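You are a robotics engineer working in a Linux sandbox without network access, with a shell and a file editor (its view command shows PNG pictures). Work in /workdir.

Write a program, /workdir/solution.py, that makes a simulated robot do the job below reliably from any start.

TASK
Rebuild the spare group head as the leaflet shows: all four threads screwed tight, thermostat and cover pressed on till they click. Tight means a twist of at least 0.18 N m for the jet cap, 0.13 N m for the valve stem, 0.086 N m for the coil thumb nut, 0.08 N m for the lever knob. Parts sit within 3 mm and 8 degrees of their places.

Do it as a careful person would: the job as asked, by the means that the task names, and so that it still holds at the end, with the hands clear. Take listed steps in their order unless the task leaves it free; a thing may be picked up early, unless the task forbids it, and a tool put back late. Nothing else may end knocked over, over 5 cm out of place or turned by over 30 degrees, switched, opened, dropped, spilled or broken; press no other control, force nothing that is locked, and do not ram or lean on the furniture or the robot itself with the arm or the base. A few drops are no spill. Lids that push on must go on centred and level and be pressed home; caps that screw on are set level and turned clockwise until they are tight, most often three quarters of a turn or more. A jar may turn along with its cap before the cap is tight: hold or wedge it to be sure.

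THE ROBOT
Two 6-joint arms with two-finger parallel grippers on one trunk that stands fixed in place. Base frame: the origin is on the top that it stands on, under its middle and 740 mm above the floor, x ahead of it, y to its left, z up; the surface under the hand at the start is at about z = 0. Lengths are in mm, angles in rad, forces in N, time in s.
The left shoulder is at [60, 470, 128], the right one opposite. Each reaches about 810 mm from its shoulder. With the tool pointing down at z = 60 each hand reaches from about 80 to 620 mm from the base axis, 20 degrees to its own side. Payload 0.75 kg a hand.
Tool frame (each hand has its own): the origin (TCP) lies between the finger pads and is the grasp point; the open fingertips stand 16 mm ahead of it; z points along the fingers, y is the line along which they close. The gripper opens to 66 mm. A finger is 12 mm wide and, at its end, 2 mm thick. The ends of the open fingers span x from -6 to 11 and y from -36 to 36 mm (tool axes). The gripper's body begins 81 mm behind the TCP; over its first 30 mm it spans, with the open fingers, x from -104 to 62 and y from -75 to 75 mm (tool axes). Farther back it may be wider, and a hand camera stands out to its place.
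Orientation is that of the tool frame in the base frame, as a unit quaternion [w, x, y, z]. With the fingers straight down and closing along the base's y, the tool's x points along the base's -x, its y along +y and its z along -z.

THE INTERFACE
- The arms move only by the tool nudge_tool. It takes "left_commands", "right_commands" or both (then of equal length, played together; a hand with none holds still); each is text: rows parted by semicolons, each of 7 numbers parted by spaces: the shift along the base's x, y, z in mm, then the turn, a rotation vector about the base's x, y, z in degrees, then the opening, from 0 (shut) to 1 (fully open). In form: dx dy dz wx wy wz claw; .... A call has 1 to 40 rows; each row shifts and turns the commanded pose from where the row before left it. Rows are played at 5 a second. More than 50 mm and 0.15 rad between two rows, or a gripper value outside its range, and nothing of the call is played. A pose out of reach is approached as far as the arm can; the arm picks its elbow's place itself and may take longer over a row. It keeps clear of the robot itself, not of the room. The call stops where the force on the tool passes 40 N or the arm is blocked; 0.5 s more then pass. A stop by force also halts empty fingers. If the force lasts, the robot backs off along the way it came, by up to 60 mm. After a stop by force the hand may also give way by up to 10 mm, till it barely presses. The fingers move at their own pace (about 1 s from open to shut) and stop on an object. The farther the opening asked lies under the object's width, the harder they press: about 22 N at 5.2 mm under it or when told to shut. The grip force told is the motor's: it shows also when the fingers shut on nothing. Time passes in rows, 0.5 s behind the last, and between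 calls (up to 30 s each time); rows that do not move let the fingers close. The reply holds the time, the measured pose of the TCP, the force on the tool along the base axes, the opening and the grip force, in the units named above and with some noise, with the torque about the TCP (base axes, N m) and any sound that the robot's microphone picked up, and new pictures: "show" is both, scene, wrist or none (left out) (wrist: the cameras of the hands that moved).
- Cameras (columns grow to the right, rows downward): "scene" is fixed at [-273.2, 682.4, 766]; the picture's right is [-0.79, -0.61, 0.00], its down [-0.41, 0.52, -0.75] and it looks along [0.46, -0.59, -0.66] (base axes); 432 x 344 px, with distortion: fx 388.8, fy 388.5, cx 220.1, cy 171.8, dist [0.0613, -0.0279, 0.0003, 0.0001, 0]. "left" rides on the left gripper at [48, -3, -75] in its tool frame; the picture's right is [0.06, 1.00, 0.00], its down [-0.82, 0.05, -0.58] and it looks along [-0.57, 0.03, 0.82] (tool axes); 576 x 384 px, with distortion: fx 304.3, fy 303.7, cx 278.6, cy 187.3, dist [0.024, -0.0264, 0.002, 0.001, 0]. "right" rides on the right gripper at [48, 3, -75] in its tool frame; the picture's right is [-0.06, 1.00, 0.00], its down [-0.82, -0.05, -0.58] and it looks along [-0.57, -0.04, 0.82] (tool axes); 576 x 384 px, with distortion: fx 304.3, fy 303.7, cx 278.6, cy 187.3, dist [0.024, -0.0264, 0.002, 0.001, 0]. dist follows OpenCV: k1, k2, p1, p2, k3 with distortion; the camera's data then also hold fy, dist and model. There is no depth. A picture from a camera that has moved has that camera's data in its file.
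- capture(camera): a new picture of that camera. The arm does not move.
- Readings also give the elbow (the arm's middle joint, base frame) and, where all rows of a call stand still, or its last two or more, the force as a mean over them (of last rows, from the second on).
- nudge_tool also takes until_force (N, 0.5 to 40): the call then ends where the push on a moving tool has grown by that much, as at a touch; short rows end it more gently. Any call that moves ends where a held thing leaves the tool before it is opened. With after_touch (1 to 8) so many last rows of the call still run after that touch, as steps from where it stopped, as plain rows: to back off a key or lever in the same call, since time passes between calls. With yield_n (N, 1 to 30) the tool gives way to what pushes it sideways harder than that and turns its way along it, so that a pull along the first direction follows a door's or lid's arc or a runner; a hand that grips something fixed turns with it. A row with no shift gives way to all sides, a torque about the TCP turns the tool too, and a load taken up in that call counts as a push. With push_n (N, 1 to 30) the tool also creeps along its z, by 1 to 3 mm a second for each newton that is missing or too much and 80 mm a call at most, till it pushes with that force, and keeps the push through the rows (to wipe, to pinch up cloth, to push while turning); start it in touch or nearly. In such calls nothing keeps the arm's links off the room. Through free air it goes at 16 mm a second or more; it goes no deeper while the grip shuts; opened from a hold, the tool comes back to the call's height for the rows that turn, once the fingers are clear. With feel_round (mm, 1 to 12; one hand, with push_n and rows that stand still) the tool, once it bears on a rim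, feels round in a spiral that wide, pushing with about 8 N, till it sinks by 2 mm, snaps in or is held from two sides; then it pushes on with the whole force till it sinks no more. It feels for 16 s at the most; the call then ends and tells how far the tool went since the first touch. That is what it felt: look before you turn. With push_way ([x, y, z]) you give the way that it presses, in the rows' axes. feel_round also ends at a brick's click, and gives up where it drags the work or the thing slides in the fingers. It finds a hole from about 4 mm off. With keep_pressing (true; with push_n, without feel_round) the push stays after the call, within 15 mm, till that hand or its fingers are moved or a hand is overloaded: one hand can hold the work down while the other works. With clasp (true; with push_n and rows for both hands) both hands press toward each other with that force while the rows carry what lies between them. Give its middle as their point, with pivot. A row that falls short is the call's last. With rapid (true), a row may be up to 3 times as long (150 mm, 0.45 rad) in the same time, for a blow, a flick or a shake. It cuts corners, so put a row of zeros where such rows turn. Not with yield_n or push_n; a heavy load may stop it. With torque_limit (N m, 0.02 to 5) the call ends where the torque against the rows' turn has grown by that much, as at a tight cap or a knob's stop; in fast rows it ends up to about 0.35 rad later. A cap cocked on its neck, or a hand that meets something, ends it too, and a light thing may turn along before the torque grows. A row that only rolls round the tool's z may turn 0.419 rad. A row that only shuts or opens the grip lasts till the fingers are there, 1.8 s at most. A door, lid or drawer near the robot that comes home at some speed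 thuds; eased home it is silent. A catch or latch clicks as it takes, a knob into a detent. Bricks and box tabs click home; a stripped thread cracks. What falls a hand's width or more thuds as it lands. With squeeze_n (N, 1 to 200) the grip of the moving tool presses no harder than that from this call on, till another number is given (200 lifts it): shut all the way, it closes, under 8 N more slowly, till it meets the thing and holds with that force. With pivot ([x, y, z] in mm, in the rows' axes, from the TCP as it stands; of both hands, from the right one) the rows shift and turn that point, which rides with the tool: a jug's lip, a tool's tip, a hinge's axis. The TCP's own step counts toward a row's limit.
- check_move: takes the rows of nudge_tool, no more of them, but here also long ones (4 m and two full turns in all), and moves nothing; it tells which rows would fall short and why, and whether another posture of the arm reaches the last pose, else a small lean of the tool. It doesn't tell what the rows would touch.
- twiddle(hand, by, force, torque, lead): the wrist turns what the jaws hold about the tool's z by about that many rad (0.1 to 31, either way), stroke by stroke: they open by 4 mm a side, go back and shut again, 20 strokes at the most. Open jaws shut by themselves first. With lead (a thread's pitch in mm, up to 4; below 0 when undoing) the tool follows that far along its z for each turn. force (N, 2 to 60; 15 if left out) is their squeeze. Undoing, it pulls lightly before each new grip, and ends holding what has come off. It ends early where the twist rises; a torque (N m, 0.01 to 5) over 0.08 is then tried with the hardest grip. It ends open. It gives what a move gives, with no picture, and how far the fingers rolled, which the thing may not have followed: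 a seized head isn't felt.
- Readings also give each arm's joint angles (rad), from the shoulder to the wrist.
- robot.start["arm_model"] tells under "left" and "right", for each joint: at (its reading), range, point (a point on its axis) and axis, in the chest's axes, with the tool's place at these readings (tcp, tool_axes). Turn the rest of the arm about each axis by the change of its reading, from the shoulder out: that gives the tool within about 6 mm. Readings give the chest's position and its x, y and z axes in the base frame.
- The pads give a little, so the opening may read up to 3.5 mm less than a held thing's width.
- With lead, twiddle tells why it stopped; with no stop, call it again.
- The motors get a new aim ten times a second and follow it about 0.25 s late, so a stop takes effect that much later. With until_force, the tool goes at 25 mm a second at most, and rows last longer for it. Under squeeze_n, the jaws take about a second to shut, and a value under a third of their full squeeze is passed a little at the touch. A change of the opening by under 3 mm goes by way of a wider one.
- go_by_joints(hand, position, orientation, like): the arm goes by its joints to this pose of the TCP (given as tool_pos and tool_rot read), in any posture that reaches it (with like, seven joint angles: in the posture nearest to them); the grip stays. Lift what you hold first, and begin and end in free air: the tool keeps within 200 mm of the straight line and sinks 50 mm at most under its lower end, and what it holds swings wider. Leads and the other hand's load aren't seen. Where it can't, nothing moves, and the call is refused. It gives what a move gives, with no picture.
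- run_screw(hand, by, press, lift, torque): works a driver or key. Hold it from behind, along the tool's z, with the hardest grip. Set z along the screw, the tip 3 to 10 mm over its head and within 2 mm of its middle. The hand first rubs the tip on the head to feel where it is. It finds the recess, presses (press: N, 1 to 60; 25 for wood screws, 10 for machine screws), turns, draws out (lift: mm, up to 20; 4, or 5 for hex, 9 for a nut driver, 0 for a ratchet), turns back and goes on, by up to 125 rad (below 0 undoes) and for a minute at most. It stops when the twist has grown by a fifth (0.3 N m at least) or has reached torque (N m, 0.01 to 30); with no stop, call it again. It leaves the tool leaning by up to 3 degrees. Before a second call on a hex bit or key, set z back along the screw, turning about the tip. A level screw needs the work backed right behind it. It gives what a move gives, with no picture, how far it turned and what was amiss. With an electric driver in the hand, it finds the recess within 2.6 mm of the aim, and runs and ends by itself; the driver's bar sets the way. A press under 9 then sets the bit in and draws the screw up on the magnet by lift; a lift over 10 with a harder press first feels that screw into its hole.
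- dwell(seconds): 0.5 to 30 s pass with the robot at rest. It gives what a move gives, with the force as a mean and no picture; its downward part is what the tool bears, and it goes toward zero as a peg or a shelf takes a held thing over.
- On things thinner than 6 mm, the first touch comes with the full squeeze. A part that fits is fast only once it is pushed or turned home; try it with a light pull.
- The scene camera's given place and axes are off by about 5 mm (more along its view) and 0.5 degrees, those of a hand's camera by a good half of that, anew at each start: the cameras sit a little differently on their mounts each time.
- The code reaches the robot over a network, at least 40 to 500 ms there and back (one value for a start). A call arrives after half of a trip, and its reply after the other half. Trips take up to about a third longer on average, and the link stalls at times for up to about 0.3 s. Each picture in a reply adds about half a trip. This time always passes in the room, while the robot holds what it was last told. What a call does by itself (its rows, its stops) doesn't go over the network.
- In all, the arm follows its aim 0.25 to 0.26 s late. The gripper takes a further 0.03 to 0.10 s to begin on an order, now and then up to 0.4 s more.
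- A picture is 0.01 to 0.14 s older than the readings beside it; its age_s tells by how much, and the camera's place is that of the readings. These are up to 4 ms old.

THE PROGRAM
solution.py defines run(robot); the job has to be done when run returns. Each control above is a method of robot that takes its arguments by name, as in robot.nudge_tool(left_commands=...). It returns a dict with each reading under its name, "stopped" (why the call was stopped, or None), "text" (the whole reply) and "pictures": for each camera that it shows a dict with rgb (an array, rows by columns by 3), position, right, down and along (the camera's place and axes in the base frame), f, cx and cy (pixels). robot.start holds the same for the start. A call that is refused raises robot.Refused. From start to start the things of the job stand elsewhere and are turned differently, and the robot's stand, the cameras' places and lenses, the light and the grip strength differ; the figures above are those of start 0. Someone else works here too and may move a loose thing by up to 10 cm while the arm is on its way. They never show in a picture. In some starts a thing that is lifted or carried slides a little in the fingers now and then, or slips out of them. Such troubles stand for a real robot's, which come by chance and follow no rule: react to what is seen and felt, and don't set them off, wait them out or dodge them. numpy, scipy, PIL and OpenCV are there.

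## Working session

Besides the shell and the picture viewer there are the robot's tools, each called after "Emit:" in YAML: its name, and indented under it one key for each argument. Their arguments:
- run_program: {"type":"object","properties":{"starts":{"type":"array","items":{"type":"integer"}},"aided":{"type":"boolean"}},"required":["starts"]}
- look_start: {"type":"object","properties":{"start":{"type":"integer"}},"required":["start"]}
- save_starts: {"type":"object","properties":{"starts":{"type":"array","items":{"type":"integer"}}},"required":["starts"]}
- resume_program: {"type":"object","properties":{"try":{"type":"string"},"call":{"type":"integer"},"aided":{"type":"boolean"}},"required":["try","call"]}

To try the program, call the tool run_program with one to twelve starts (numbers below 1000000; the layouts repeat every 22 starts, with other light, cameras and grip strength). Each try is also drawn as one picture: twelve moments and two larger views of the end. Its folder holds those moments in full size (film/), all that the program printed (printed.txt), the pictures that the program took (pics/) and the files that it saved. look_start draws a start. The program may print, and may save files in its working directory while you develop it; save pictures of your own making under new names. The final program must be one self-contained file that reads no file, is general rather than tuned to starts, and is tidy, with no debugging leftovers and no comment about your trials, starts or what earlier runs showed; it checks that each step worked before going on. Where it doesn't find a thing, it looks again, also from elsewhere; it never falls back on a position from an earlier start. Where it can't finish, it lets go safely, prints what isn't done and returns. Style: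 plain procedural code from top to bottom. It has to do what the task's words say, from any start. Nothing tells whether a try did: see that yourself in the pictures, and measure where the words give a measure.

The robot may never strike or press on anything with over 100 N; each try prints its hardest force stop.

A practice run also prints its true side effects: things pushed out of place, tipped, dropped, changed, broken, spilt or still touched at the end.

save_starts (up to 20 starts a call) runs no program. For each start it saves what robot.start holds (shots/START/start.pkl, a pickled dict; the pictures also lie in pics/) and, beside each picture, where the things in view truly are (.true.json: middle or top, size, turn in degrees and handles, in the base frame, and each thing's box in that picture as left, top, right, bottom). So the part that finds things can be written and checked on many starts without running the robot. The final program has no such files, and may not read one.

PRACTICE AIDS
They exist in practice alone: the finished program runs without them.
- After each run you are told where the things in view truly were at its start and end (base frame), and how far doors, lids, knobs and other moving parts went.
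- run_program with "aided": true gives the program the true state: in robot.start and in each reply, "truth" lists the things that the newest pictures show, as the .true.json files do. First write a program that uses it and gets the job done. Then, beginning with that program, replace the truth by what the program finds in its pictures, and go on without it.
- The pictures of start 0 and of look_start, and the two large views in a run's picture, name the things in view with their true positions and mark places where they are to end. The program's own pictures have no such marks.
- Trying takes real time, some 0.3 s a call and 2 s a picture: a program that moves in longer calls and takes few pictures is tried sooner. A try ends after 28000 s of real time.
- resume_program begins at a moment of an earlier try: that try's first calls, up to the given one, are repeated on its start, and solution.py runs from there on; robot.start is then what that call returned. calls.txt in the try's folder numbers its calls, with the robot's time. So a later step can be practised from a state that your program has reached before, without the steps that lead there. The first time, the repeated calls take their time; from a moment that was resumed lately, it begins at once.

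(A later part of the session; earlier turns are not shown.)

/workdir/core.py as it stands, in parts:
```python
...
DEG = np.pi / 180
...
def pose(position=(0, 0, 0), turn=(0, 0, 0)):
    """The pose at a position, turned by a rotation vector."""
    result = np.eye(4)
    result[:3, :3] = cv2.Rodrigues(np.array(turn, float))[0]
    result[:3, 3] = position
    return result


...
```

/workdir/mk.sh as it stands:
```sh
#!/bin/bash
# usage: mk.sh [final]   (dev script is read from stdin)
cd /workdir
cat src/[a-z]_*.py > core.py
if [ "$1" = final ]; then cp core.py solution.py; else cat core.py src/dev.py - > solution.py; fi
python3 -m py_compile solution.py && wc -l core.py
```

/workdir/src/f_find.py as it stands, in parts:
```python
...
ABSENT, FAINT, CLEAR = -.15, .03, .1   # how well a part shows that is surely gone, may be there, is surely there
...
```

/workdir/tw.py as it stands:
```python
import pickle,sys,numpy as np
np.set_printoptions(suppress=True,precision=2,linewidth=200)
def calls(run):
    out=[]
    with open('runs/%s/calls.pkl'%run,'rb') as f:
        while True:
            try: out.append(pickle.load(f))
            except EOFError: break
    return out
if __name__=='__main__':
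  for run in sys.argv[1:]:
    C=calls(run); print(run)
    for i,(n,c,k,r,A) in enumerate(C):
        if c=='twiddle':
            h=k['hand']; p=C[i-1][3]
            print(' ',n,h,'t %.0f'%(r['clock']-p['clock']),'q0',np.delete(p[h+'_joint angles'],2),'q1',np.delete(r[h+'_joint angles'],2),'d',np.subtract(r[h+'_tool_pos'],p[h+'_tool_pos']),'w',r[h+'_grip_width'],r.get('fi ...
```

```bash
cd /workdir && cat src/f_find.py src/dev.py
```

```text
# ---------------------------------------------------------------- looking and finding

ABSENT, FAINT, CLEAR = -.15, .03, .1   # how well a part shows that is surely gone, may be there, is surely there
IN_FINGERS = np.array([2, .1, 4, 1 * DEG, 4 * DEG, 1 * DEG])  # how a part may slide, in the tool's axes
NUDGED = spread(2.5, 1, 2, 3)
TABLE = list(itertools.product((40, 160, 280), range(-330, 451, 130), [0]))  # the middles of the patches searched


def family(anchor):
    """An anchor, what stands on it and what the hands hold."""
    return [name for name, body in BODIES.items()
            if body['shapes'] and (name == anchor or body['parent'] in (anchor, *HANDS))]


def anchor_of(name):
    return BODIES[name]['parent'] or name


def middle_of(name):
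    return place(where(name), (0, 0, TOP.get(name, 0) / 2))


def unsettle(name, deviations):
    """Admits that a thing may have moved: in the tool's axes if it is held, else in those of the base."""
    held = BODIES[name]['parent'] in HANDS
    axes = where(BODIES[name]['parent']) @ rise(TIP - 3) if held else pose(middle_of(name))
    loosen(name, deviations, inv(where(name)) @ axes)


def take_view(hand):
    if hand not in STATE['reply']['pictures']:
        follow(hand, [], show='wrist')
    return make_view(hand, STATE['reply']['pictures'][hand])


def look(hand, anchor, name, doubt):
    """Fits an anchor and its family to a new picture, and tells how well the named part shows.
    If it shows much better when it is allowed to have moved by the doubt, it has moved."""
    view, names, before = take_view(hand), family(anchor), snapshot()
    quality, amount = fit(view, names, [anchor] + [n for n in names if BODIES[n]['parent'] in HANDS])[anchor]
    if anchor not in PARTS and quality < CHANCE and amount > 100:
        restore(before)
        STATE['strayed'].add(anchor)
        raise Trouble(f'the {anchor} is not where it was')
    quality, before = showing(view, name)[0], snapshot()
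    unsettle(name, doubt)
    fit(view, [name], [name])
    other = showing(view, name)[0]
    if other > max(quality + .12, FAINT):
        return other
    restore(before)
    return quality


def outward(hand, point):
    """The bearing of a point from a shoulder."""
    return np.arctan2(*(point[:2] - SHOULDER[hand][:2])[::-1])


def lookouts(hand, target, distance, sides):
    """Takes the open hand, fingers down, to one side of a point after another, its camera aimed at that point."""
    for bearing in outward(hand, target) + np.array(sides) * DEG:
        tool = spin(bearing) @ DOWN
        camera = tool @ BODIES[hand + ' camera']['pose']
        sight = camera[:3, :3] @ (0, -.2, .98)
        tool[:3, 3] = target - distance * sight - camera[:3, 3]
        while crowding(rise(-12) @ tool, FULL_OPENING, obstacles()):
            tool[:3, 3] -= 15 * sight
        if strain(hand, tool) < 15 and reachable(hand, [rise(30) @ tool, tool]):
            travel(hand, tool @ FINGERTIPS, opening=FULL_OPENING, show='wrist')
            yield


def locate(hand, name, deviations, distances):
    """Finds a big thing whose place is only roughly known. It has to show well from each of these distances."""
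    unsettle(name, deviations)
    for distance in distances:
        for _ in lookouts(hand, place(where(name), (0, 0, 30)), distance, (-45, 45, 0, 110, -110)):
            before, names = snapshot(), family(name)
            if fit(take_view(hand), names, [name])[name][0] > .42:
                break
            restore(before)
        else:
            return False
    STATE['strayed'].discard(name)
    return True


def resting(name, slant, bearing, turn):
    """The pose in which a part touches a level surface, its middle over the origin and its top toward a bearing."""
    frame = spin(bearing) @ pose(turn=(0, slant, 0)) @ spin(turn) @ rise(-TOP[name] / 2)
    return rise(-place(frame, CORNERS[name])[:, 2].min()) @ frame


def resting_poses(name, slants, step):
    """Resting poses at these slants, with the top pointing all round, a step apart (in degrees)."""
    spec, period = PARTS[name], PARTS[name].get('flats', (0, 1))[1]
    return [resting(name, slant * DEG, heading(where('mat')) + bearing, turn * DEG)
            for slant in slants if slant <= 90 or not spec.get('alike')
            for bearing in np.linspace(0, 2 * np.pi, int(360 * np.sin(slant * DEG) / step) + 1, endpoint=False)
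            for turn in np.arange(-period / 2, period / 2, 22.5 if period > 60 else 30)]


def unexplained_edges(view):
    """The edge maps of a picture without what the known things account for."""
    names = [name for name, body in BODIES.items() if body['shapes']]
    seen, free = visible_edges(view, names, 2), np.ones(view['rgb'].shape[:2], np.uint8)
    spots = np.rint(seen['spots']).astype(np.int32)
    free[spots[:, 1], spots[:, 0]] = 0
    for index in np.unique(seen['body']):
        if names[index] in PARTS:
            cv2.fillConvexPoly(free, cv2.convexHull(spots[seen['body'] == index]), 0)
    edge_maps(view, 0)
    masked = view['maps'][0] * cv2.erode(free, np.ones((4, 4), np.uint8))
    return np.pad([cv2.GaussianBlur(layer, (0, 0), 1.5) for layer in masked], ((0, 0), (1, 1), (1, 1)))


def match(view, name, frame, shifts):
    """How well a part's outline lies on unexplained edges when it is moved from a pose by each of these shifts."""
    shapes, eye = PARTS[name]['shapes'], place(inv(frame), view['eye'][:3, 3])
    rows = np.vstack([outline(shape, eye, 1.5 + CORNERS[name].max() / 20) for shape in shapes])
    for shape in shapes:
        rows = rows[~hides(shape, eye, rows[:, :3])]
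    rows, to_camera = rows[::len(rows) // 90 + 1], inv(view['eye'])
    spots, ahead = (pixels(view, place(to_camera @ frame, rows[:, :3] + step * rows[:, 3:6])) for step in (0, .1))
    angle = np.arctan2((ahead - spots)[:, 0], (spots - ahead)[:, 1])
    middles = pixels(view, place(to_camera, place(frame, rows[:, :3].mean(0)) + np.r_[np.zeros((1, 3)), shifts]))
    moves, (_, height, width) = np.rint(middles[1:] - middles[0]).astype(np.int32), view['unexplained'].shape
    u, v = ((np.rint(spots[:, k] + 1).astype(np.int32) + moves[:, k, None]).clip(0, size - 1)
            for k, size in enumerate((width, height)))
    layer = np.rint(angle * DIRECTIONS / np.pi).astype(np.int32) % DIRECTIONS
    shares = by_direction(np.c_[np.cos(angle), np.sin(angle)]) * rows[:, 6:]
    return (view['unexplained'].take((layer * height + v) * width + u) @ (shares / shares.sum(0))).min(1)


def candidates(name, views, tiles, cells, poses):
    """Of these poses, set at each cell of each tile, the few at which the views together most suggest a part."""
    found, best = [], []
    for tile in tiles:
        spots = cells + (*tile[:2], 0)
        spots[:, 2] += floor_under(spots)
        middle = spots.mean(0)
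        for rest in poses:
            score = sum(match(view, name, pose(middle) @ rest, spots - middle) for view in views)
            found.append((score.max(), pose(spots[score.argmax()]) @ rest))
    for _, frame in sorted(found, key=lambda item: -item[0])[:100]:
        ends = place(frame, [(0, 0, TOP[name] / 2 + side) for side in (-15, 15)])
        if all(norm(ends - other, axis=1).max() > 7 for other, _ in best):
            best.append((ends, frame))
    return [frame for _, frame in best[:6]]


def refine(name, views, frame, deviations):
    """Fits a part to several views, beginning at this pose. Tells how well it shows in all of them."""
    BODIES[name]['shapes'] = PARTS[name]['shapes']
    put(name, None, frame, np.full(6, 1e-4))
    unsettle(name, deviations)
    arm, found = ARMS[views[0]['hand']], []
    for step, view in itertools.product(('search', 'fit', 'judge'), views):
        arm['angles'] = view['angles']
        if step == 'judge':
            found.append(showing(view, name))
        else:
            fit(view, [name], [name] if step == 'search' else [])
    quality, amount = np.transpose(found)
    ends = place(where(name), [(0, 0, 0), (0, 0, TOP[name])])
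    sunk = max(0, (floor_under(ends) - ends[:, 2]).max() - 2.5)
    return quality @ amount / (amount.sum() + 50) - .05 * sunk


def search_round(hand, name, centre, near):
    """Looks at a point from several sides and puts a part where it shows best. Tells how well that is."""
    spec, views = PARTS[name], []
    distance = (130 if near else 210) + 2 * CORNERS[name][:, 0].max()
    BODIES[name].update(shapes=[], parent=None)
    for _ in itertools.islice(lookouts(hand, centre, distance, (-110, 0, 110, 55, -55)), 3):
        view = take_view(hand)
        for anchor in ('mat', 'head'):
            before = snapshot()
            if fit(view, family(anchor), [anchor])[anchor][0] < CHANCE:
                restore(before)
        views.append(dict(view, angles=ARMS[hand]['angles'], eye=where(view['camera']),
                          unexplained=unexplained_edges(view)))
    if not views:
        return ABSENT
    if near:
        tiles, across, heights = [centre], np.arange(-13.5, 14, 1.5), np.arange(-3, 22, 3)
        poses = resting_poses(name, range(0, 181, 15), 17)
    else:
        tiles = [centre + tile for tile in itertools.product(*[range(-100, 101, 50)] * 2, [0]) if norm(tile) < 130]
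        across, heights, poses = np.arange(-25, 25, 2.5), (0, 7), resting_poses(name, (0, 90, 180), 21)
    guesses = []
    for frame in candidates(name, views, tiles, np.array(list(itertools.product(across, across, heights)), float), poses):
        standing = abs(frame[2, 2]) > .99
        guesses.append((frame, spread(2, 2, 2 if standing and TOP[name] > 10 else 6, 10), .02 * standing))
    guesses.append((home(name, spec.get('start', spec['seat'])), spread(.7, 3, 1.5, 2), .05))
    if spec['slot']:
        guesses.append((where('mat') @ pose(spec['slot']), spread(1, 1, 1.5, 5), .03))
    before, results = snapshot(), []
    for frame, deviations, liking in guesses:
        if norm(frame[:2, 3] - centre[:2]) < (40 if near else 200):
            results.append((refine(name, views, frame, deviations) + liking, snapshot()))
            restore(before)
    quality, best = max(results, key=lambda result: result[0], default=(ABSENT, before))
    restore(best)
    return quality


def find(name):
    """Looks for a part: first where it was last, then ever farther off. What is found is checked from near by."""
    last, doubtful = middle_of(name), []
    for spot in np.array([last, *sorted(TABLE, key=lambda spot: norm(spot - last))], float):
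        hand = 'left' if spot[1] > -100 else 'right'
        use(hand)
        spot[2] = floor_under(spot[None])[0]
        if search_round(hand, name, spot, near=False) > FAINT:
            quality = search_round(hand, name, middle_of(name), near=True)
            if quality > CLEAR:
                return
            doubtful.append((quality, hand, middle_of(name)))
    for _, hand, spot in sorted(doubtful, key=lambda entry: -entry[0])[:1]:
        use(hand)
        if search_round(hand, name, spot, near=True) > FAINT:
            return
    BODIES[name]['shapes'] = []
    raise Unfinished(f'the {name} is nowhere to be seen')


# ======== DEV ONLY
import pickle, time, os, traceback, sys
np.set_printoptions(suppress=True, linewidth=200, precision=2)
DEV = dict(calls=0, n=0, truth={})
def log(*a):
    with open('log.txt', 'a') as f: print(*a, file=f)
def _wrap(name, after):
    f = globals()[name]
    def g(*a, **k):
        r = f(*a, **k); after(r, *a, **k); return r
    globals()[name] = g
def _call(r, control, **k):
    DEV['calls'] += 1
    t = r.get('truth')
    if t:
        for x in (t['things'] if isinstance(t, dict) else t): DEV['truth'].setdefault(DEV['calls'], []).append(x)
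    extra = [l for l in r['text'].split('\n') if not any(l.startswith(p) for p in ('clock', 'left_', 'right_', 'chest', 'left joints', 'right joints', 'stops so far'))]
    if r['stopped'] or control not in ('nudge_tool', 'go_by_joints') or any(l.strip() and 'picture' not in l for l in extra):
        log('   !', DEV['calls'], control, {a: b for a, b in k.items() if 'commands' not in a}, r['stopped'], '|', ' / '.join(l for l in extra if not l.startswith('stopped'))[:700], *([r[k['hand'] + '_tool_pos'], r[k['hand'] + '_grip_width'], r['clock']] if control == 'twiddle' else []))
    with open('calls.pkl', 'ab') as f: pickle.dump((DEV['calls'], control, k, {a: b for a, b in r.items() if a != 'pictures'}, {h: dict(a) for h, a in ARMS.items()}), f)
_wrap('call', _call)
def _mv(tag):
    def after(r, hand, goal, carried=FINGERTIPS, *a, **k):
        e = -miss(hand, goal, carried); rp = STATE['reply']
        log('  %d %s %s t%.0f z%.1f err %5.2f %5.2f %5.2f rot %4.1f %4.1f %4.1f lead %s w%.1f F%s' % (DEV['calls'], hand[0], tag, rp['clock'], goal[2, 3], *e[:3], *e[3:] / DEG, ''.join('+' if x > .6 else '-' if x < -.6 else '0' for x in lead(hand)), rp[hand + '_grip_width'], rp[hand + '_ft_force']))
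    return after
_wrap('steer', _mv('st')); _wrap('travel', _mv('TR'))
def _fing(r, hand, opening, *a, **k): log('  %d fingers %.1f -> %.1f F%.1f' % (DEV['calls'], opening, ARMS[hand]['opening'], STATE['reply'][hand + '_gripper_force']))
_wrap('fingers', _fing)
def _pos(tag):
    def after(r, hand, *a, **k):
        n = DEV.get('part'); rp = STATE['reply']
        log('  %d %s %s %s t%.0f -> %s at' % (DEV['calls'], hand[0], tag, a[0] if np.isscalar(a[0]) else '', rp['clock'], r), in_head(n), 'tilt', (inv(where('head')) @ where(n))[:2, 2] / DEG, ''.join('+' if x > .6 else '-' if x < -.6 else '0' for x in lead(hand)), 'w%.1f F%s' % (rp[hand + '_grip_width'], rp[hand + '_ft_force']))
    return after
_wrap('line_up', _pos('LU')); _wrap('lower', _pos('LO')); _wrap('press', _pos('PR'))
def _roll(r, hand, angle, *a, **k):
    rp = STATE['reply']; n = DEV.get('part'); T = [x for x in (rp.get('truth') or []) if n.split()[-1] in x['name']]
    log('  %d RO %.2f t%.0f -> %s %.3f tw %.2f w%.1f tip' % (DEV['calls'], angle, rp['clock'], r, wrist_angle(hand), twist(hand), rp[hand + '_grip_width']), (inv(home(n, 0)) @ where(hand) @ FINGERTIPS)[:3, 3], 'F', rp[hand + '_ft_force'], *[(x['yaw'], x['tilt'], x['foot_top_z'][0]) for x in T[:1]])
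_wrap('roll', _roll)
_wrap('plan', lambda r, h, n, *a: log('  grasp none', h, DEV.pop('checks', 0)) if r[0] is None else log('  grasp turn %.0f lean %.0f checks %d swing %.0f' % (heading(r[0] @ DOWN) / DEG, np.arccos(-r[0][2, 2]) / DEG, DEV.pop('checks', 0), heading(inv(where('head')) @ r[1]) / DEG)))
def _init(self, *a): Exception.__init__(self, *a); log('## %s: %s  call %d t%.0f' % (type(self).__name__, a[0], DEV['calls'], STATE['reply']['clock']))
Trouble.__init__ = Unfinished.__init__ = _init
def _desc(n): f = where(n); return 'at %s tilt %.0f axis %s' % (f[:3, 3], tilt(f) / DEG, f[:3, 2])
def _truth(n):
    k = max(DEV['truth'], default=None)
    return [(x['name'], x['centre'], x['tilt']) for x in DEV['truth'].get(k, []) if n.split()[-1] in x['name']]
_wrap('refine', lambda r, n, *a: log('    refine %.2f' % r, _desc(n)))
_wrap('search_round', lambda r, h, n, c, near: log('  SR', h, n, c, 'near' if near else 'far', '-> %.2f' % r, _desc(n), 't%.0f cpu %.0f' % (STATE['reply']['clock'], time.process_time()), _truth(n)))
_wrap('calibrate_mount', lambda r, h: log('  mount', h, r))
_wrap('locate', lambda r, h, n, *a: log('  locate', h, n, r, _desc(n), 'yaw %.0f' % (heading(where(n)) / DEG)))
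def _chk(r, *a): DEV['checks'] = DEV.get('checks', 0) + 1; DEV['calls'] += 0
_wrap('reachable', _chk)
def _fit(q, view, names, *a, **k):
    caller = sys._getframe(2).f_code.co_name
    if caller == 'refine': return
    if caller == 'look' and len(names) == 1 and view.get('logged'):
        DEV['loose'] = difference(where(names[0]), view['logged'][names[0]]) / (1, 1, 1, DEG, DEG, DEG); return
    view['logged'] = {m: where(m) for m in BODIES}
    DEV['n'] += 1; hand = view['hand']
    held = [n for n in names if BODIES[n]['parent'] == hand]
    log(' LOOK %d call %d' % (DEV['n'], DEV['calls']), ' '.join('%s %.2f/%d' % (n.replace(' ', '_'), x, c) for n, (x, c) in q.items() if c > 3 and (x < .5 or n in held or n in ('head', 'mat', DEV.get('part')))), *[difference(BODIES[n]['pose'] @ rise(0), pose(turn=(0, 0, 0)))[:3] for n in held], *[BODIES[n]['pose'][:2, 2] / DEG for n in held])
    n = DEV.get('part')
    if n in BODIES and 'head' in BODIES and DEV['calls'] in DEV['truth']:
        T = DEV['truth'][DEV['calls']]; H = [x for x in T if 'head' in x['name']]
        if H and 'head' in names:
            Hf = pose((*H[0]['centre'][:2], 0), (0, 0, H[0]['yaw'] * DEG)) @ pose((-19, 0, 0)); est = place(inv(where('head')) @ where(n), (0, 0, TOP[n] / 2))
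            c = min(T, key=lambda x: norm(place(inv(Hf), x['centre']) - est) + 100 * (n.split()[-1] not in x['name']))
            if n.split()[-1] in c['name']: log('    truth', c['name'], place(inv(Hf), c['centre']), 'tilt', c['tilt'], 'yaw', c['yaw'], c['foot_top_z'], 'est', est, {a: b for a, b in c.items() if a not in ('name', 'centre', 'size', 'yaw', 'tilt', 'foot_top_z', 'box')})
    with open('look%03d.pkl' % DEV['n'], 'wb') as f:
        pickle.dump(dict(view={a: view[a] for a in ('rgb', 'f', 'fy', 'cx', 'cy', 'dist', 'hand')}, seen={a: view['seen'][a].astype(np.float32) for a in ('spots', 'found')} if 'seen' in view else None, names=names, q=q, part=DEV.get('part'), opening=ARMS[hand]['opening'], poses={m: where(m) for m in BODIES}, parents={m: b['parent'] for m, b in BODIES.items()}, call=DEV['calls']), f)
_wrap('fit', _fit)
_wrap('showing', lambda r, v, n: DEV.setdefault('sh', []).append(r[0]))
_wrap('look', lambda r, h, a, n, d: log('    shows %.2f' % DEV['sh'][-2], *(('LOOSE %.2f' % r, DEV['loose']) if r != DEV['sh'][-2] else ('(%.2f)' % DEV['sh'][-1],))))
def checkpoint(tag):
    log('== %s  call %d  t %.0f' % (tag, DEV['calls'], STATE['reply']['clock']))
    with open('ck%04d.pkl' % DEV['calls'], 'wb') as f: pickle.dump((STATE['cov'], {a: b for a, b in STATE.items() if a not in ('robot', 'reply', 'cov')}, ARMS, BODIES, DEV['calls']), f)
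def _mark(name):
    f = globals()[name]
    def g(*a, **k):
        for x in a:
            if isinstance(x, str) and x in PARTS: DEV['part'] = x
        checkpoint(name + ' ' + ' '.join(x for x in a if isinstance(x, str))); return f(*a, **k)
    globals()[name] = g
for _n in ('pick', 'insert', 'screw', 'release', 'find', 'bring', 'set_down', 'let_go'): _mark(_n)
def resume(robot, path):
    cov, st, arms, bodies, DEV['calls'] = pickle.load(open(path, 'rb'))
    STATE.update(st, robot=robot, reply=robot.start, cov=cov); ARMS.update(arms); BODIES.clear(); BODIES.update(bodies)
    for n, b in BODIES.items():
        if n in PARTS: b['shapes'] = PARTS[n]['shapes']
        if n == 'head': b['shapes'] = HEAD
        if n == 'mat': b['shapes'] = MAT
    take_readings(robot.start)
_run = run
def run(robot):
    try: script(robot)
    except Exception:
        log(traceback.format_exc()); print(traceback.format_exc()[-600:])
    log('END calls', DEV['calls'], 'clock', STATE['reply']['clock'], 'cpu', time.process_time())
def which(robot):
    d = [norm(np.subtract(s['left_tool_pos'] + s['right_tool_pos'], robot.start['left_tool_pos'] + robot.start['right_tool_pos'])) + abs(s['pictures']['scene']['f'] - robot.start['pictures']['scene']['f']) for s in (pickle.load(open('/workdir/shots/%d/start.pkl' % k, 'rb')) for k in range(20))]
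    return int(np.argmin(d))
```

```bash
cd /workdir && cat src/g_job.py
```

```text
# ---------------------------------------------------------------- handling

PITCH = 1.25            # of all four threads
SWING = 2.75            # how far the wrist rolls to either side
LEEWAY = 65.            # how far above its places a part is carried
WRIST_FRICTION = .08    # N m that the torque reading may hold beyond the true twist
STEEPEST = 52 * DEG     # how far the fingers may lean
LEANS = (0, 12, 18, 24, -12, -22)               # of the fingers against a part that stands ...
STRONG_LEANS = (33, 40, 45, 50, -33, -40, -45)  # ... and against one that lies


def home(name, height):
    return where('head') @ pose((*PARTS[name]['socket'], height), (0, 0, BODIES[name].get('swing', 0)))


def in_head(name):
    """Where a part's foot is, measured from its socket and in height from the table."""
    return (inv(home(name, 0)) @ where(name))[:3, 3]


def seated(name):
    """Whether a part sits upright in its place, or on the start of its thread."""
    spec, foot = PARTS[name], in_head(name)
    return (norm(foot[:2]) < 2.5 and -3 < foot[2] - spec['seat'] < spec.get('start', spec['seat']) - spec['seat'] + 2.5
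            and tilt(where(name)) < 6 * DEG and (name in STATE['clicked'] or not spec.get('click')))


def grip_frame(name, turn, lean=0., ahead=0.):
    """The fingertips' frame in the part's own."""
    spec = PARTS[name]
    return (spin(turn) @ pose((0, spec.get('rim', 0), spec['grip'] + 3), (0, lean, 0)) @ DOWN @ pose((-ahead, 0, 3)))


def side_grasps(name, leans):
    """Grasps across a part's axis from all sides, at these leans (in degrees) of the fingers against that axis."""
    spec, now = PARTS[name], where(name)
    first, step = spec.get('flats', (0, 15))
    if abs(now[2, 2]) < .99 and step < 90:
        first = np.arctan2(now[2, 1], now[2, 0]) / DEG
    return [grip_frame(name, turn * DEG, lean * DEG, 0 if 'rim' in spec else 2)
            for turn in first + np.arange(0, 360, step) for lean in leans]


def end_grasps(name):
    """Grasps from end to end."""
    return [rise(TOP[name] / 2) @ spin(turn * DEG) @ pose(turn=(side * np.pi / 2, 0, 0)) @ DOWN @ pose((-2, 0, 3))
            for turn in range(0, 360, 15) for side in (-1, 1) if 10 < TOP[name] < FULL_OPENING - 5]


def span(name, grasp):
    return TOP[name] if abs(grasp[2, 1]) > .7 else PARTS[name]['width']


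def plan(hand, name, grasps, ends, limit):
    """The grasp and the end pose that the arm reaches and that leave the hand most room. Each end has its own cost."""
    things, start = obstacles(name), where(name)
    floor = floor_under(middle_of(name)[None])[0]

    def burden(frame, opening):
        slope = frame[2, 1]
        if -frame[2, 2] < np.cos(STEEPEST) or abs(slope) > .52:
            return np.inf
        tool = frame @ inv(FINGERTIPS)
        return (crowding(tool, opening, things) + 12.5 * tilt(tool @ DOWN) + 100 * slope ** 2
                + max(strain(hand, tool), strain(hand, rise(LEEWAY) @ tool) / 2))

    starts, choices = [], []
    for grasp in grasps:
        opening = span(name, grasp) + 10
        tips = place(start @ grasp @ inv(FINGERTIPS), np.vstack(both_fingers(FINGER[:4], opening)))
        short = max(0, floor + 1 - tips[:, 2].min())
        grasp = grasp @ rise(-short / max(.6, -(start @ grasp)[2, 2]))
        starts.append((burden(start @ grasp, opening) + 2 * short ** 2 + 20 * (abs(grasp[2, 1]) > .7), grasp))
    for cost, grasp in sorted(starts, key=lambda choice: choice[0])[:60]:
        if cost < limit:
            extra, end = min(((more + burden(end @ grasp, span(name, grasp) + 6), end) for more, end in ends),
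                             key=lambda choice: choice[0])
            choices += [(cost + extra + more, margin, grasp, end) for more, margin in ((0, 12), (15, 5), (60, 0))]
    for cost, margin, grasp, end in sorted(choices, key=lambda choice: choice[0]):
        tools = []
        for frame in (start, end):
            tool = frame @ grasp @ inv(FINGERTIPS)
            inward = pose(-margin * spin(outward(hand, tool[:3, 3]))[:3, 0]) @ rise(-margin)
            tools += [rise(LEEWAY) @ tool, inward @ tool, rise(LEEWAY) @ tool]
        if cost < limit and reachable(hand, tools):
            return grasp, end
    return None, None


def above(frame, height):
    """A pose of the fingertips, drawn back upward without a shift along the line on which they close."""
    way = np.array([0, 0, 1]) - frame[2, 1] * frame[:3, 1]
    return pose(height * way / way[2]) @ frame


def come_down(hand, name, grasp):
    """Brings the open fingers round a part, which has to show where it is expected."""
    width = BODIES[name]['span'] = span(name, grasp)
    depth = pillars([name])[:, 3].max() - (where(name) @ grasp)[2, 3]
    travel(hand, above(where(name) @ grasp, depth + 22), berth=75 + 100 * tilt(where(name) @ grasp @ DOWN),
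           opening=width + 30, show='wrist')
    if look(hand, anchor_of(name), name, NUDGED) < ABSENT:
        raise Trouble(f'the {name} is not where it was')
    goal = where(name) @ grasp
    steer(hand, above(goal, depth + 7), FINGERTIPS, ROUGH, opening=width + 10)
    settle(hand, above(goal, depth + 5), FINGERTIPS, 2, 4)
    for attempt in range(4):
        if not steer(hand, above(goal, .3), FINGERTIPS) and STATE['reply']['stopped']:
            break
        if miss(hand, goal, FINGERTIPS)[2] < -1.2:
            steer(hand, goal, FINGERTIPS, FINE)
        error = miss(hand, goal, FINGERTIPS)
        if norm(error[:2]) < 1.5 + .3 * attempt and -1.2 - .2 * attempt < error[2] < 2:
            return
        steer(hand, above(goal, 9), FINGERTIPS)
    raise Trouble(f'the fingers did not get round the {name}')


def holds(hand, name):
    return -4 < ARMS[hand]['opening'] - BODIES[name]['span'] < 3 and ARMS[hand]['opening'] > .6


def pick(hand, name, grasp):
    anchor = anchor_of(name)
    come_down(hand, name, grasp)
    fingers(hand, 0, squeeze_n=200)
    if not holds(hand, name):
        raise Trouble(f'the fingers missed the {name}')
    BODIES[name]['origin'] = where(name)
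    attach(name, hand)
    contact = grasp @ pose((0, 0, -3))
    loosen(name, np.array([.3, 1, .2, 1.5 * DEG, 1 * DEG, .5 * DEG]), contact)
    inside, rows = BODIES[name]['pose'] @ contact, adjoint(inv(contact)) @ relative(name, hand)
    measure(rows[[1, 3]], [-inside[1, 3], inside[1, 2]], [.15, (2 if 'rim' in PARTS[name] else .5) * DEG])
    loosen('head' if anchor == 'head' else 'mat', spread(.7, 0, 0, .2))
    lift(hand, 18, rest=0)


def watch(hand, name):
    """Looks at the head and at how the carried part sits in the fingers."""
    if ARMS[hand]['opening'] < .6:
        raise Trouble(f'the {name} slipped out of the fingers')
    return look(hand, 'head', name, IN_FINGERS * (1 if holds(hand, name) else np.array([2, 1, 5, 1, 2, 1])))


def enter(hand, name):
    """Lowers the held part past the rim of its socket."""
    mouth = PARTS[name]['mouth']
    for attempt in range(8):
        steer(hand, home(name, mouth + 7), BODIES[name]['pose'], ROUGH, show='wrist')
        if 'tight' in PARTS[name] and in_head(name)[2] < mouth + 1 and STATE['reply'][hand + '_ft_force'][2] < -8:
            return  # the thread has already caught it
        watch(hand, name)
        carried = BODIES[name]['pose']
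        if abs(in_head(name)[2] - mouth - 6) > 3 or tilt(where(name)) > 2 * DEG:
            steer(hand, home(name, mouth + 5), carried, ROUGH)
        aside = spin(2.4 * attempt)[:3, 0] * (attempt > 3)
        line_up(hand, pose(aside) @ home(name, mouth), carried)
        lower(hand, in_head(name)[2] - mouth + 5, carried, rest=2)
        if in_head(name)[2] > mouth - 2:
            press(hand, 4, carried)
        if in_head(name)[2] < mouth - 2:
            return
        watch(hand, name)
        lift(hand, 14)
    raise Trouble(f'the {name} does not enter its place')


def insert(hand, name):
    spec = PARTS[name]
    leaning = tilt(BODIES[name]['pose'] @ DOWN)
    travel(hand, home(name, max(spec['mouth'] + 20, spec.get('over', 0))), BODIES[name]['pose'],
           berth=spec.get('rim', 0) + 75 + 100 * leaning, show='wrist')
    if watch(hand, name) < ABSENT - .1:
        raise Trouble(f'the {name} does not show in the fingers as it should')
    STATE['heard'] = []
    enter(hand, name)
    carried = BODIES[name]['pose']
    steer(hand, home(name, spec.get('start', spec['seat']) - 1.5), carried, pace=5, touch=True)
    for force in (8, 12, 16, 20, 24):
        if spec.get('click') and leaning < 30 * DEG and STATE['heard'][-1:] != ['snap']:
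            press(hand, force, carried)
    ease(hand)


def release(hand, name):
    """Leaves a part in its place and checks that it shows there."""
    spec = PARTS[name]
    fingers(hand, spec['width'] + 7)
    put(name, 'head', inv(where('head')) @ home(name, spec.get('start', spec['seat'])), spread(.4, 1, .7, 3))
    withdraw(hand, name)
    if STATE['heard'][-1:] == ['snap']:
        STATE['clicked'].add(name)


def withdraw(hand, name):
    lift(hand, TOP[name] - PARTS[name]['grip'] + 14, rest=0)
    fingers(hand, 60, show='wrist')
    loosen('head', spread(.3, 0, 0, .2))
    if look(hand, 'head', name, spread(1.5, 4, 6, 3)) < 0 or not abs(in_head(name)[:2]).max() < 2.5:
        raise Trouble(f'the {name} does not show in its place')


def set_down(hand, name, frame):
    """Puts the held part down at a pose."""
    carried = BODIES[name]['pose']
    travel(hand, rise(20) @ frame, carried, berth=130)
    settle(hand, rise(15) @ frame, carried, 1, 4)
    steer(hand, rise(-1) @ frame, carried, pace=4, touch=True)
    ease(hand)
    fingers(hand, BODIES[name]['span'] + 10)
    attach(name, None)
    lift(hand, TOP[name] + 20)


def take_anew(hand, name, angle, squeeze):
    """Opens, winds the wrist back to an angle and grips the part again on its axis."""
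    ease(hand)
    fingers(hand, PARTS[name]['width'] + 7)
    roll(hand, angle)
    turn = heading(where(hand) @ DOWN) - heading(where(name))
    settle(hand, where(name) @ grip_frame(name, turn), FINGERTIPS, 2.2, 2, tries=4)
    fingers(hand, 0, squeeze_n=squeeze)
    if not holds(hand, name):
        raise Trouble(f'the fingers lost the {name} on its thread')


def tighten(hand, name):
    """Turns in small steps with the hardest grip. Tells whether the twist rose above what is asked for."""
    take_anew(hand, name, -.8, 200)
    wanted, readings = PARTS[name]['tight'] + WRIST_FRICTION, [0]
    for angle in np.arange(-.77, .8, .03):
        roll(hand, angle)
        readings.append(twist(hand))
        if min(readings[-2:]) > wanted:
            return True
    return np.sort(readings)[-3] > wanted


def screw(hand, name):
    """Turns a part down its thread, stroke by stroke, and tightens it."""
    spec, body = PARTS[name], BODIES[name]
    use(hand)
    put(name, 'head', pose((*spec['socket'], body.setdefault('height', spec['start']))), spread(.3, 1, .5, 3))
    come_down(hand, name, grip_frame(name, outward(hand, where(name)[:3, 3]) - heading(where(name))))
    for _ in range(int((spec['start'] - spec['seat']) / PITCH) + 6):
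        put(name, 'head', pose((*spec['socket'], body['height'])), spread(.3, 1, .5, 3))
        take_anew(hand, name, -SWING, 16)
        lower(hand, PITCH, FINGERTIPS, rest=0)
        free = roll(hand, SWING, torque_limit=.1)
        body['height'] = max(spec['seat'], body['height'] - PITCH * (wrist_angle(hand) + SWING) / (2 * np.pi))
        if not free and tighten(hand, name):
            break
    else:
        raise Trouble(f'the {name} does not tighten')
    ease(hand)
    fingers(hand, spec['width'] + 7)
    put(name, 'head', pose((*spec['socket'], body['height'])), spread(.3, 1, .5, 3))
    withdraw(hand, name)
    anchor_command(hand)
    if body['height'] > spec['seat'] + PITCH:
        raise Unfinished(f'the {name} binds on its thread')


# ---------------------------------------------------------------- the job

def stand_by(hand):
    side = -CLOCKWISE[hand]
    travel(hand, pose((200, 290 * side, 190)) @ spin(-side * 55 * DEG) @ DOWN, opening=FULL_OPENING)


def use(hand):
    """Gives the room over the head to one hand."""
    if STATE.get('working', hand) != hand:
        stand_by(STATE['working'])
    STATE['working'] = hand


def survey():
    """Finds the head and the parts. The first guesses only say where to look."""
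    for hand in HANDS:
        calibrate_mount(hand)
    for hand in HANDS:
        anchor_command(hand)
    add_body('mat', MAT, None, pose((140, 265, 0), (0, 0, -np.pi / 2)), spread(1, .1, .03, 1))
    add_body('head', HEAD, None, pose((155, 30, 0), (0, 0, -np.pi / 2)), spread(1, .1, .03, 1))
    for name, spec in PARTS.items():
        if spec['slot']:
            add_body(name, spec['shapes'], 'mat', pose(spec['slot']), spread(.3, .05, .3, .5))
    for name, spot in (('jacket', (220, -250)), ('cover', (62, -235))):
        add_body(name, PARTS[name]['shapes'], None, pose((*spot, MAT_TOP), (0, 0, -np.pi / 2)), spread(1, .1, .03, .01))
    use('right')
    head_found = locate('right', 'head', spread(25, 0, 0, 15), (280, 210))
    for name in ('jacket', 'cover'):
        if not locate('right', name, spread(20, 0, 0, 0), (260,)):
            STATE['strayed'].add(name)
    use('left')
    if not locate('left', 'mat', spread(20, 0, 0, 6), (300, 220)):
        STATE['strayed'].add('mat')
    if not locate('left', 'head', spread(0 if head_found else 40, 0, 0, 0 if head_found else 20), (280, 210)):
        STATE['strayed'].add('head')


def clearing(hand, name):
    """Poses at a free spot, with their costs, from which a hand can take a part well: standing, or else lying."""
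    spot = place(where('mat'), (-40, 115, MAT_TOP)) if hand == 'left' else np.array([275, -120, 0])
    attitudes = [(0, 0, 0)] + [(cost, slant, side) for cost, slant in ((15, 90), (35, 105), (55, 118)) for side in (-80, 80)]
    return [(cost, pose(spot) @ resting(name, slant * DEG, outward(hand, spot) + side * DEG, turn * DEG))
            for cost, slant, side in attitudes for turn in range(0, 360, 90 if name == 'coil' and slant else 15)]


def bring(name):
    """Takes a part to its place. One that lies awkwardly is only put down where it can be taken better."""
    spec, standing = PARTS[name], tilt(where(name)) < 20 * DEG
    first = spec.get('hand', 'left' if middle_of(name)[1] > -110 else 'right')
    BODIES[name]['swing'] = 0
    swings = range(0, 360, 360 if name == 'coil' and standing else spec.get('flats', (0, 30))[1])
    homes = [(8 * (swing > 0), home(name, spec['seat']) @ spin(swing * DEG)) for swing in swings]
    for hand in sorted(HANDS, key=lambda hand: hand != first):
        use(hand)
        grasps = side_grasps(name, LEANS if standing else LEANS + STRONG_LEANS)
        grasp, end = plan(hand, name, grasps, homes, 2000 if standing else 200)
        if grasp is not None:
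            BODIES[name]['swing'] = heading(inv(where('head')) @ end)
            pick(hand, name, grasp)
            insert(hand, name)
            release(hand, name)
            return
        grasps = side_grasps(name, range(-165, 166, 15)) + end_grasps(name)
        grasp, end = plan(hand, name, grasps, clearing(hand, name), 2000)
        if grasp is not None:
            pick(hand, name, grasp)
            set_down(hand, name, end)
            STATE['strayed'].add(name)
            return
    raise Unfinished(f'the {name} is out of reach')


def let_go(name):
    """Frees the working hand: a part that it still holds is put back where it was taken."""
    hand, body = STATE['working'], BODIES[name]
    follow(hand, [], rest=3)
    if body['parent'] == hand and ARMS[hand]['opening'] > .6 and ARMS[hand]['claw'] == 0:
        lift(hand, 25)
        set_down(hand, name, body['origin'])
    else:
        if body['parent'] == hand:
            put(name, None, where(name), np.full(6, 1e-4))
        fingers(hand, max(ARMS[hand]['opening'], body.get('span', 0) + 7))
        lift(hand, 40)
    anchor_command(hand)


def fit_part(name):
    """Works on a part until it is at home. After any trouble it is looked for afresh."""
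    troubled = False
    for _ in range(12):
        try:
            if troubled:
                let_go(name)
            for anchor in sorted(STATE['strayed'] & {'mat', 'head'}):
                use('left')
                if not locate('left', anchor, spread(45, 0, 0, 12), (340, 280, 210)):
                    raise Unfinished(f'the {anchor} is nowhere to be seen')
            if name in STATE['strayed']:
                find(name)
                STATE['strayed'].remove(name)
            troubled = False
            if not seated(name):
                bring(name)
            if seated(name):
                attach(name, 'head')
                if 'tight' in PARTS[name]:
                    screw(PARTS[name].get('driver', 'left'), name)
                return
        except Trouble as trouble:
            print(f'{name}: {trouble}')
            STATE['strayed'].add(name)
            troubled = True
    raise Unfinished(f'the {name} does not go into its place')


def run(robot):
    begin(robot)
    left = list(PARTS)
    try:
        survey()
        while left:
            fit_part(left[0])
            left.pop(0)
        print('The group head is rebuilt.')
    except (Trouble, Unfinished, robot.Refused) as reason:
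        print(f'Stopped: {reason}. Not done: {", ".join(left)}.')
    try:
        if left:
            let_go(left[0])
        stand_by(STATE['working'])
    except (Trouble, robot.Refused) as reason:
        print(f'The {STATE["working"]} hand is not clear: {reason}.')
```

```bash
cd /workdir && cat t6.py && cat fake.py && cat lv.sh && cat rep.py | head -40
```

```text
from olook import *
import collections
R=collections.defaultdict(list); rng=np.random.default_rng(1); part=int(sys.argv[1])
for d,step,k,f in looks('022'):
    if d[-2:] in('t5','t8') or step[0]!='insert' or k>1 or list(PARTS).index(step[1])%2!=part or (d[-2:]=='12' and step[1]=='strainer' and k): continue
    D,view=load(f); n=step[1]; axes=where(view['hand'])@rise(TIP-3)
    free(n,where(n),spread(.3,.3,.5,0)); fit(view,[n]); true=where(n); res=[]
    for slide in(0,1):
        start=true
        if slide: start=axes@pose((rng.normal()*1.5,0,-rng.uniform(2,7)),(0,rng.normal()*3*DEG,0))@inv(axes)@true
        free(n,start,spread(.3,.3,.7,0)); fit(view,[n],[n]); q=showing(view,n)[0]; tight=where(n)
        loosen(n,IN_FINGERS,inv(where(n))@axes); fit(view,[n],[n]); o=showing(view,n)[0]
        e=lambda p:norm(p[:3,3]-true[:3,3])
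        res+=[q,o,e(tight),e(where(n))]
    R[n].append(res)
for n,r in R.items():
    r=np.array(r); acc=lambda q,o:o>np.maximum(q+.12,FAINT); a=acc(r[:,0],r[:,1]); b=acc(r[:,4],r[:,5]); fin=np.where(b,r[:,7],r[:,6])
    print('%-13s'%n,len(r),'tight min %.2f'%r[:,0].min(),'accepted',r[a][:,[0,1,3]].round(2).tolist(),'max wrong gain %.2f'%(r[:,1]-r[:,0])[r[:,3]>1.5].max(initial=-1),'| slid: err>1.5:',(fin>1.5).sum(),'of which loose right',((fin>1.5)&(r[:,7]<1.5)).sum(),'loose wrong',(b&(fin>1.5)).sum())
# crude offline robot, only to catch exceptions
import pickle,numpy as np,os,sys
os.makedirs('/tmp/fk',exist_ok=True); src=open('/workdir/solution.py').read(); st=pickle.load(open('/workdir/shots/0/start.pkl','rb')); os.chdir('/tmp/fk'); os.system('rm -f *')
G={}; exec(src,G)
class R:
    Refused=KeyError
    start=st
    def __init__(s): s.r=dict(st); s.q={h:G['joint_angles'](st,h) for h in('left','right')}; s.a=dict(s.q)
    def nudge_tool(s,show=None,**k):
        s.r=dict(s.r)
        for h in s.q:
            if h+'_commands' in k:
                for row in k[h+'_commands'].split(';'):
                    v=np.array(row.split(),float); assert np.linalg.norm(v[:3])<=50 and np.linalg.norm(v[3:6])<24
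                    T=G['kinematics'](h,s.q[h])[0]; g=G['pose'](turn=np.radians(v[3:6]))@T; g[:3,3]=T[:3,3]+v[:3]
                    for _ in range(4): T,c=G['kinematics'](h,s.q[h]); s.q[h]=s.q[h]+np.linalg.solve(G['rates_at'](c,T),G['difference'](g,T))
                    re=np.linalg.norm(T[:2,3]-G['SHOULDER'][h][:2]); m=s.q[h]+np.array([0,.07*re-22,5,0,1,0])/1000+np.random.randn(6)*.0007; w=np.array([3.3,5+.03*re,5.5,3.5,4,1.5])/1000; s.a[h]=np.clip(s.a[h],m-w,m+w)
                    s.r['clock']+=.2; s.r[h+'_grip_width']=v[6]*66 or G['PARTS'][G['DEV']['part']]['width']
                T=G['kinematics'](h,s.a[h])[0]; s.r[h+'_tool_pos']=T[:3,3]; s.r[h+'_tool_rot']=np.roll(G['Rotation'].from_matrix(T[:3,:3]).as_quat(),1); s.r[h+'_joint angles']=np.insert(s.a[h],2,0)
        s.r['heard']='snap'; s.r['stopped']='torque' if 'torque_limit' in k else None; s.r['left_torque']=s.r['right_torque']=[0,0,.4]
        return s.r
    def capture(s,**k): return s.r
    twiddle=dwell=go_by_joints=capture
    def check_move(s,**k): return dict(text='')
G["look"]=lambda *a,**k: 1.
G["locate"]=lambda *a,**k: True
G["run"](R())
#!/bin/bash
# compact log view: lv.sh RUN [from-pattern] [extra grep]
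f=/workdir/runs/$1/log.txt
sed -n "/${2:-.}/,\$p" $f | grep -E "^==|^   !|truth|LO |PR |LOOK|Trouble|Error|END|grasp|NOTE${3:+|$3}" | sed -E 's/ +/ /g; s/\[ /[/g; s/\{\}//; s/(LO [0-9]+\.[0-9])[0-9]+/\1/; s/-> True at//' | cut -c1-${W:-170}
# per part: grasp, calls, number of lowerings, quality after release, truth after release
import sys,re,glob,collections
rows=collections.defaultdict(list)
for d in sorted(glob.glob('runs/%s_start*'%sys.argv[1]),key=lambda s:int(s.split('start')[1])):
    k=d.split('start')[1]; txt=open(d+'/log.txt').read()
    for m in re.finditer(r'== pick \w+ ([a-z ]+?)  call (.*?)(?=== pick|END)',txt,re.S):
        name,b=m.groups(); u=name.replace(' ','_')
        g=re.search(r'grasp turn (\S+) lean (\S+)',b); ins=b.split('== release')[0]; rel=b.split('== release')[1].split('== screw')[0] if '== release' in b else ''
        q=lambda t:[float(x) for x in re.findall(u+r' ([\d.]+)/',t)]
        qs=q(ins); qr=q(rel)
        rows[name].append('%s:%s%s%s%s'%(k,'L'+g.group(2) if g and g.group(2)!='0' else '','x%d'%ins.count(' LO ') if ins.count(' LO ')!=1 else '','!' if '   !' in ins else '',' %s/%s/%s'%tuple('%02d'%(100*x) if x is not None else '--' for x in (qs[0] if qs else None,qs[1] if len(qs)>1 else None,qr[0] if qr else None))))
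for n,r in rows.items(): print('%-13s'%n,' | '.join(r))
```

```bash
cd /workdir && export OPENBLAS_NUM_THREADS=1 && python3 - <<'E'
import re
p='src/f_find.py'; s=open(p).read()
s=s.replace("IN_FINGERS = np.array([2, .1, 4, 1 * DEG, 4 * DEG, 1 * DEG])","IN_FINGERS = np.array([.7, .1, 4, 1 * DEG, 7 * DEG, 1 * DEG])")
s=s.replace("if other > max(quality + .12, FAINT):","if other > max(quality + .18, FAINT):")
open(p,'w').write(s)
p='t6.py'; s=open(p).read()
s=s.replace("pose((rng.normal()*1.5,0,-rng.uniform(2,7)),(0,rng.normal()*3*DEG,0))","(pose((rng.normal()*.5,0,-rng.uniform(3,8)),(0,rng.normal()*2*DEG,0)) if rng.random()<.6 else pose((0,0,0),(0,rng.choice([-1,1])*rng.uniform(6,20)*DEG,0)))")
s=s.replace("q+.12","q+.18")
open(p,'w').write(s)
E
./mk.sh final; (timeout 560 python3 t6.py 0 > /tmp/t60.txt 2>&1 & timeout 560 python3 t6.py 1 > /tmp/t61.txt 2>&1; wait); cat /tmp/t60.txt /tmp/t61.txt
```

```text
1622 core.py
jet seal      20 tight min 0.18 accepted [] max wrong gain -1.00 | slid: err>1.5: 2 of which loose right 2 loose wrong 0
jet           20 tight min 0.03 accepted [] max wrong gain 0.02 | slid: err>1.5: 13 of which loose right 2 loose wrong 6
jet cap       20 tight min 0.14 accepted [] max wrong gain 0.13 | slid: err>1.5: 9 of which loose right 2 loose wrong 5
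spring        20 tight min 0.04 accepted [] max wrong gain 0.06 | slid: err>1.5: 12 of which loose right 2 loose wrong 3
first heater  20 tight min -0.01 accepted [] max wrong gain 0.14 | slid: err>1.5: 20 of which loose right 0 loose wrong 3
thermostat    24 tight min 0.05 accepted [] max wrong gain 0.13 | slid: err>1.5: 14 of which loose right 2 loose wrong 6
coil          20 tight min 0.19 accepted [] max wrong gain -1.00 | slid: err>1.5: 0 of which loose right 0 loose wrong 0
thumb nut     20 tight min 0.05 accepted [] max wrong gain 0.04 | slid: err>1.5: 5 of which loose right 5 loose wrong 0
lever knob    20 tight min 0.11 accepted [] max wrong gain 0.01 | slid: err>1.5: 3 of which loose right 1 loose wrong 1
valve seal    20 tight min 0.13 accepted [] max wrong gain 0.04 | slid: err>1.5: 4 of which loose right 4 loose wrong 0
strainer      19 tight min -0.08 accepted [] max wrong gain 0.12 | slid: err>1.5: 11 of which loose right 4 loose wrong 2
plunger       23 tight min -0.13 accepted [] max wrong gain 0.13 | slid: err>1.5: 17 of which loose right 3 loose wrong 2
valve stem    20 tight min 0.20 accepted [] max wrong gain -1.00 | slid: err>1.5: 1 of which loose right 0 loose wrong 0
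second heater 20 tight min 0.10 accepted [] max wrong gain 0.11 | slid: err>1.5: 19 of which loose right 1 loose wrong 9
probe         20 tight min 0.19 accepted [] max wrong gain -0.05 | slid: err>1.5: 14 of which loose right 1 loose wrong 2
washer        20 tight min 0.14 accepted [] max wrong gain 0.08 | slid: err>1.5: 13 of which loose right 0 loose wrong 10
jacket        20 tight min 0.11 accepted [[0.25, 0.47, 2.69]] max wrong gain 0.22 | slid: err>1.5: 12 of which loose right 1 loose wrong 6
cover         20 tight min 0.09 accepted [] max wrong gain -1.00 | slid: err>1.5: 0 of which loose right 0 loose wrong 0
```

```bash
cd /workdir && cat slides.py; OPENBLAS_NUM_THREADS=1 python3 slides.py 017 018 022 2>&1 | tail -50
```

```text
# true place of held parts (middle, in the tool frame) at each look over the head, against the nominal grasp estimate at the first look
import sys,glob,pickle,collections,numpy as np,re
from core import *
from tw import calls
np.set_printoptions(suppress=True,precision=1,linewidth=200)
N=0; ALL=[]
for run in sys.argv[1:]:
  for d in sorted(glob.glob('runs/%s_start*'%run)):
    C={c[0]:c for c in calls(d[5:])}; prev=None
    for p in sorted(glob.glob(d+'/look*.pkl')):
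        L=pickle.load(open(p,'rb')); n=L['part']
        if not n or L['parents'].get(n) not in HANDS: prev=None; continue
        if 'head' not in L['names'] or L['call'] not in C: continue
        T=C[L['call']][3].get('truth')
        if not T: continue
        T=T['things'] if isinstance(T,dict) else T
        H=[x for x in T if x['name']=='spare group head']
        if not H: continue
        P=L['poses']; Hf=pose((*H[0]['centre'][:2],0),(0,0,H[0]['yaw']*DEG))@pose((-19,0,0)); Hi=inv(P['head'])
        est=place(Hi@P[n],(0,0,TOP[n]/2)); c=min(T,key=lambda x:norm(place(inv(Hf),x['centre'])-est))
        if n.split()[-1] not in c['name'] : continue
        e=place(inv(Hf),c['centre'])-est; h=L['parents'][n]; R=(inv(P[h])@P['head'])[:3,:3]
        g=(inv(P[h])@P[n]@rise(TOP[n]/2))[:3,3]+R@e
        N+=1; ALL.append(e)
        if prev is None:
            if norm(e)>3.2 or c['tilt']>5: print(d[5:],n,'first look: true-est in tool',R@e,'tilt',c['tilt'],'lean %.0f'%(tilt(P[h]@DOWN)/DEG))
        elif norm(g-prev)>3.2: print(d[5:],n,'later: moved in tool',g-prev,'tilt',c['tilt'],'lean %.0f'%(tilt(P[h]@DOWN)/DEG))
        prev=g
print(N,np.std(ALL,0))
017_start0 first heater first look: true-est in tool [-0.6 -0.5  7.9] tilt 2 lean 12
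017_start2 washer later: moved in tool [ 1.3  0.6 -9.3] tilt 33 lean 1
017_start3 valve stem later: moved in tool [ 5.4 -1.1 -0.2] tilt 12 lean 0
017_start5 jet seal first look: true-est in tool [ 0.1 -0.3 -1.2] tilt 6 lean 1
018_start10 spring first look: true-est in tool [-0.8  0.3  1.4] tilt 16 lean 0
018_start2 strainer first look: true-est in tool [-0.5 -0.1  0.7] tilt 10 lean 1
018_start3 spring first look: true-est in tool [-2.9 -0.4  4.6] tilt 6 lean 1
018_start4 spring first look: true-est in tool [-1.6  0.4  2.2] tilt 7 lean 1
018_start5 spring first look: true-est in tool [0.6 0.7 0. ] tilt 14 lean 0
018_start6 valve seal first look: true-est in tool [-0.1 -1.2 -1.7] tilt 6 lean 1
018_start7 jet first look: true-est in tool [ 0.7 -1.  -2.5] tilt 6 lean 0
018_start7 jacket first look: true-est in tool [3.1 0.1 0.9] tilt 1 lean 1
018_start9 jacket first look: true-est in tool [ 3.8 -0.7  2.1] tilt 2 lean 1
022_start12 thermostat first look: true-est in tool [0.2 0.6 3.9] tilt 3 lean 1
022_start13 coil first look: true-est in tool [-0.6 -1.4 -0.2] tilt 180 lean 45
022_start18 plunger first look: true-est in tool [-2.   1.2 -1.7] tilt 22 lean 0
022_start18 plunger first look: true-est in tool [-2.8 -0.4 -0.5] tilt 13 lean 0
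022_start19 jacket first look: true-est in tool [3.1 0.5 1.2] tilt 2 lean 2
022_start5 valve stem first look: true-est in tool [-1.2 -0.5  3.9] tilt 0 lean 1
1425 [0.7 0.5 1. ]
```

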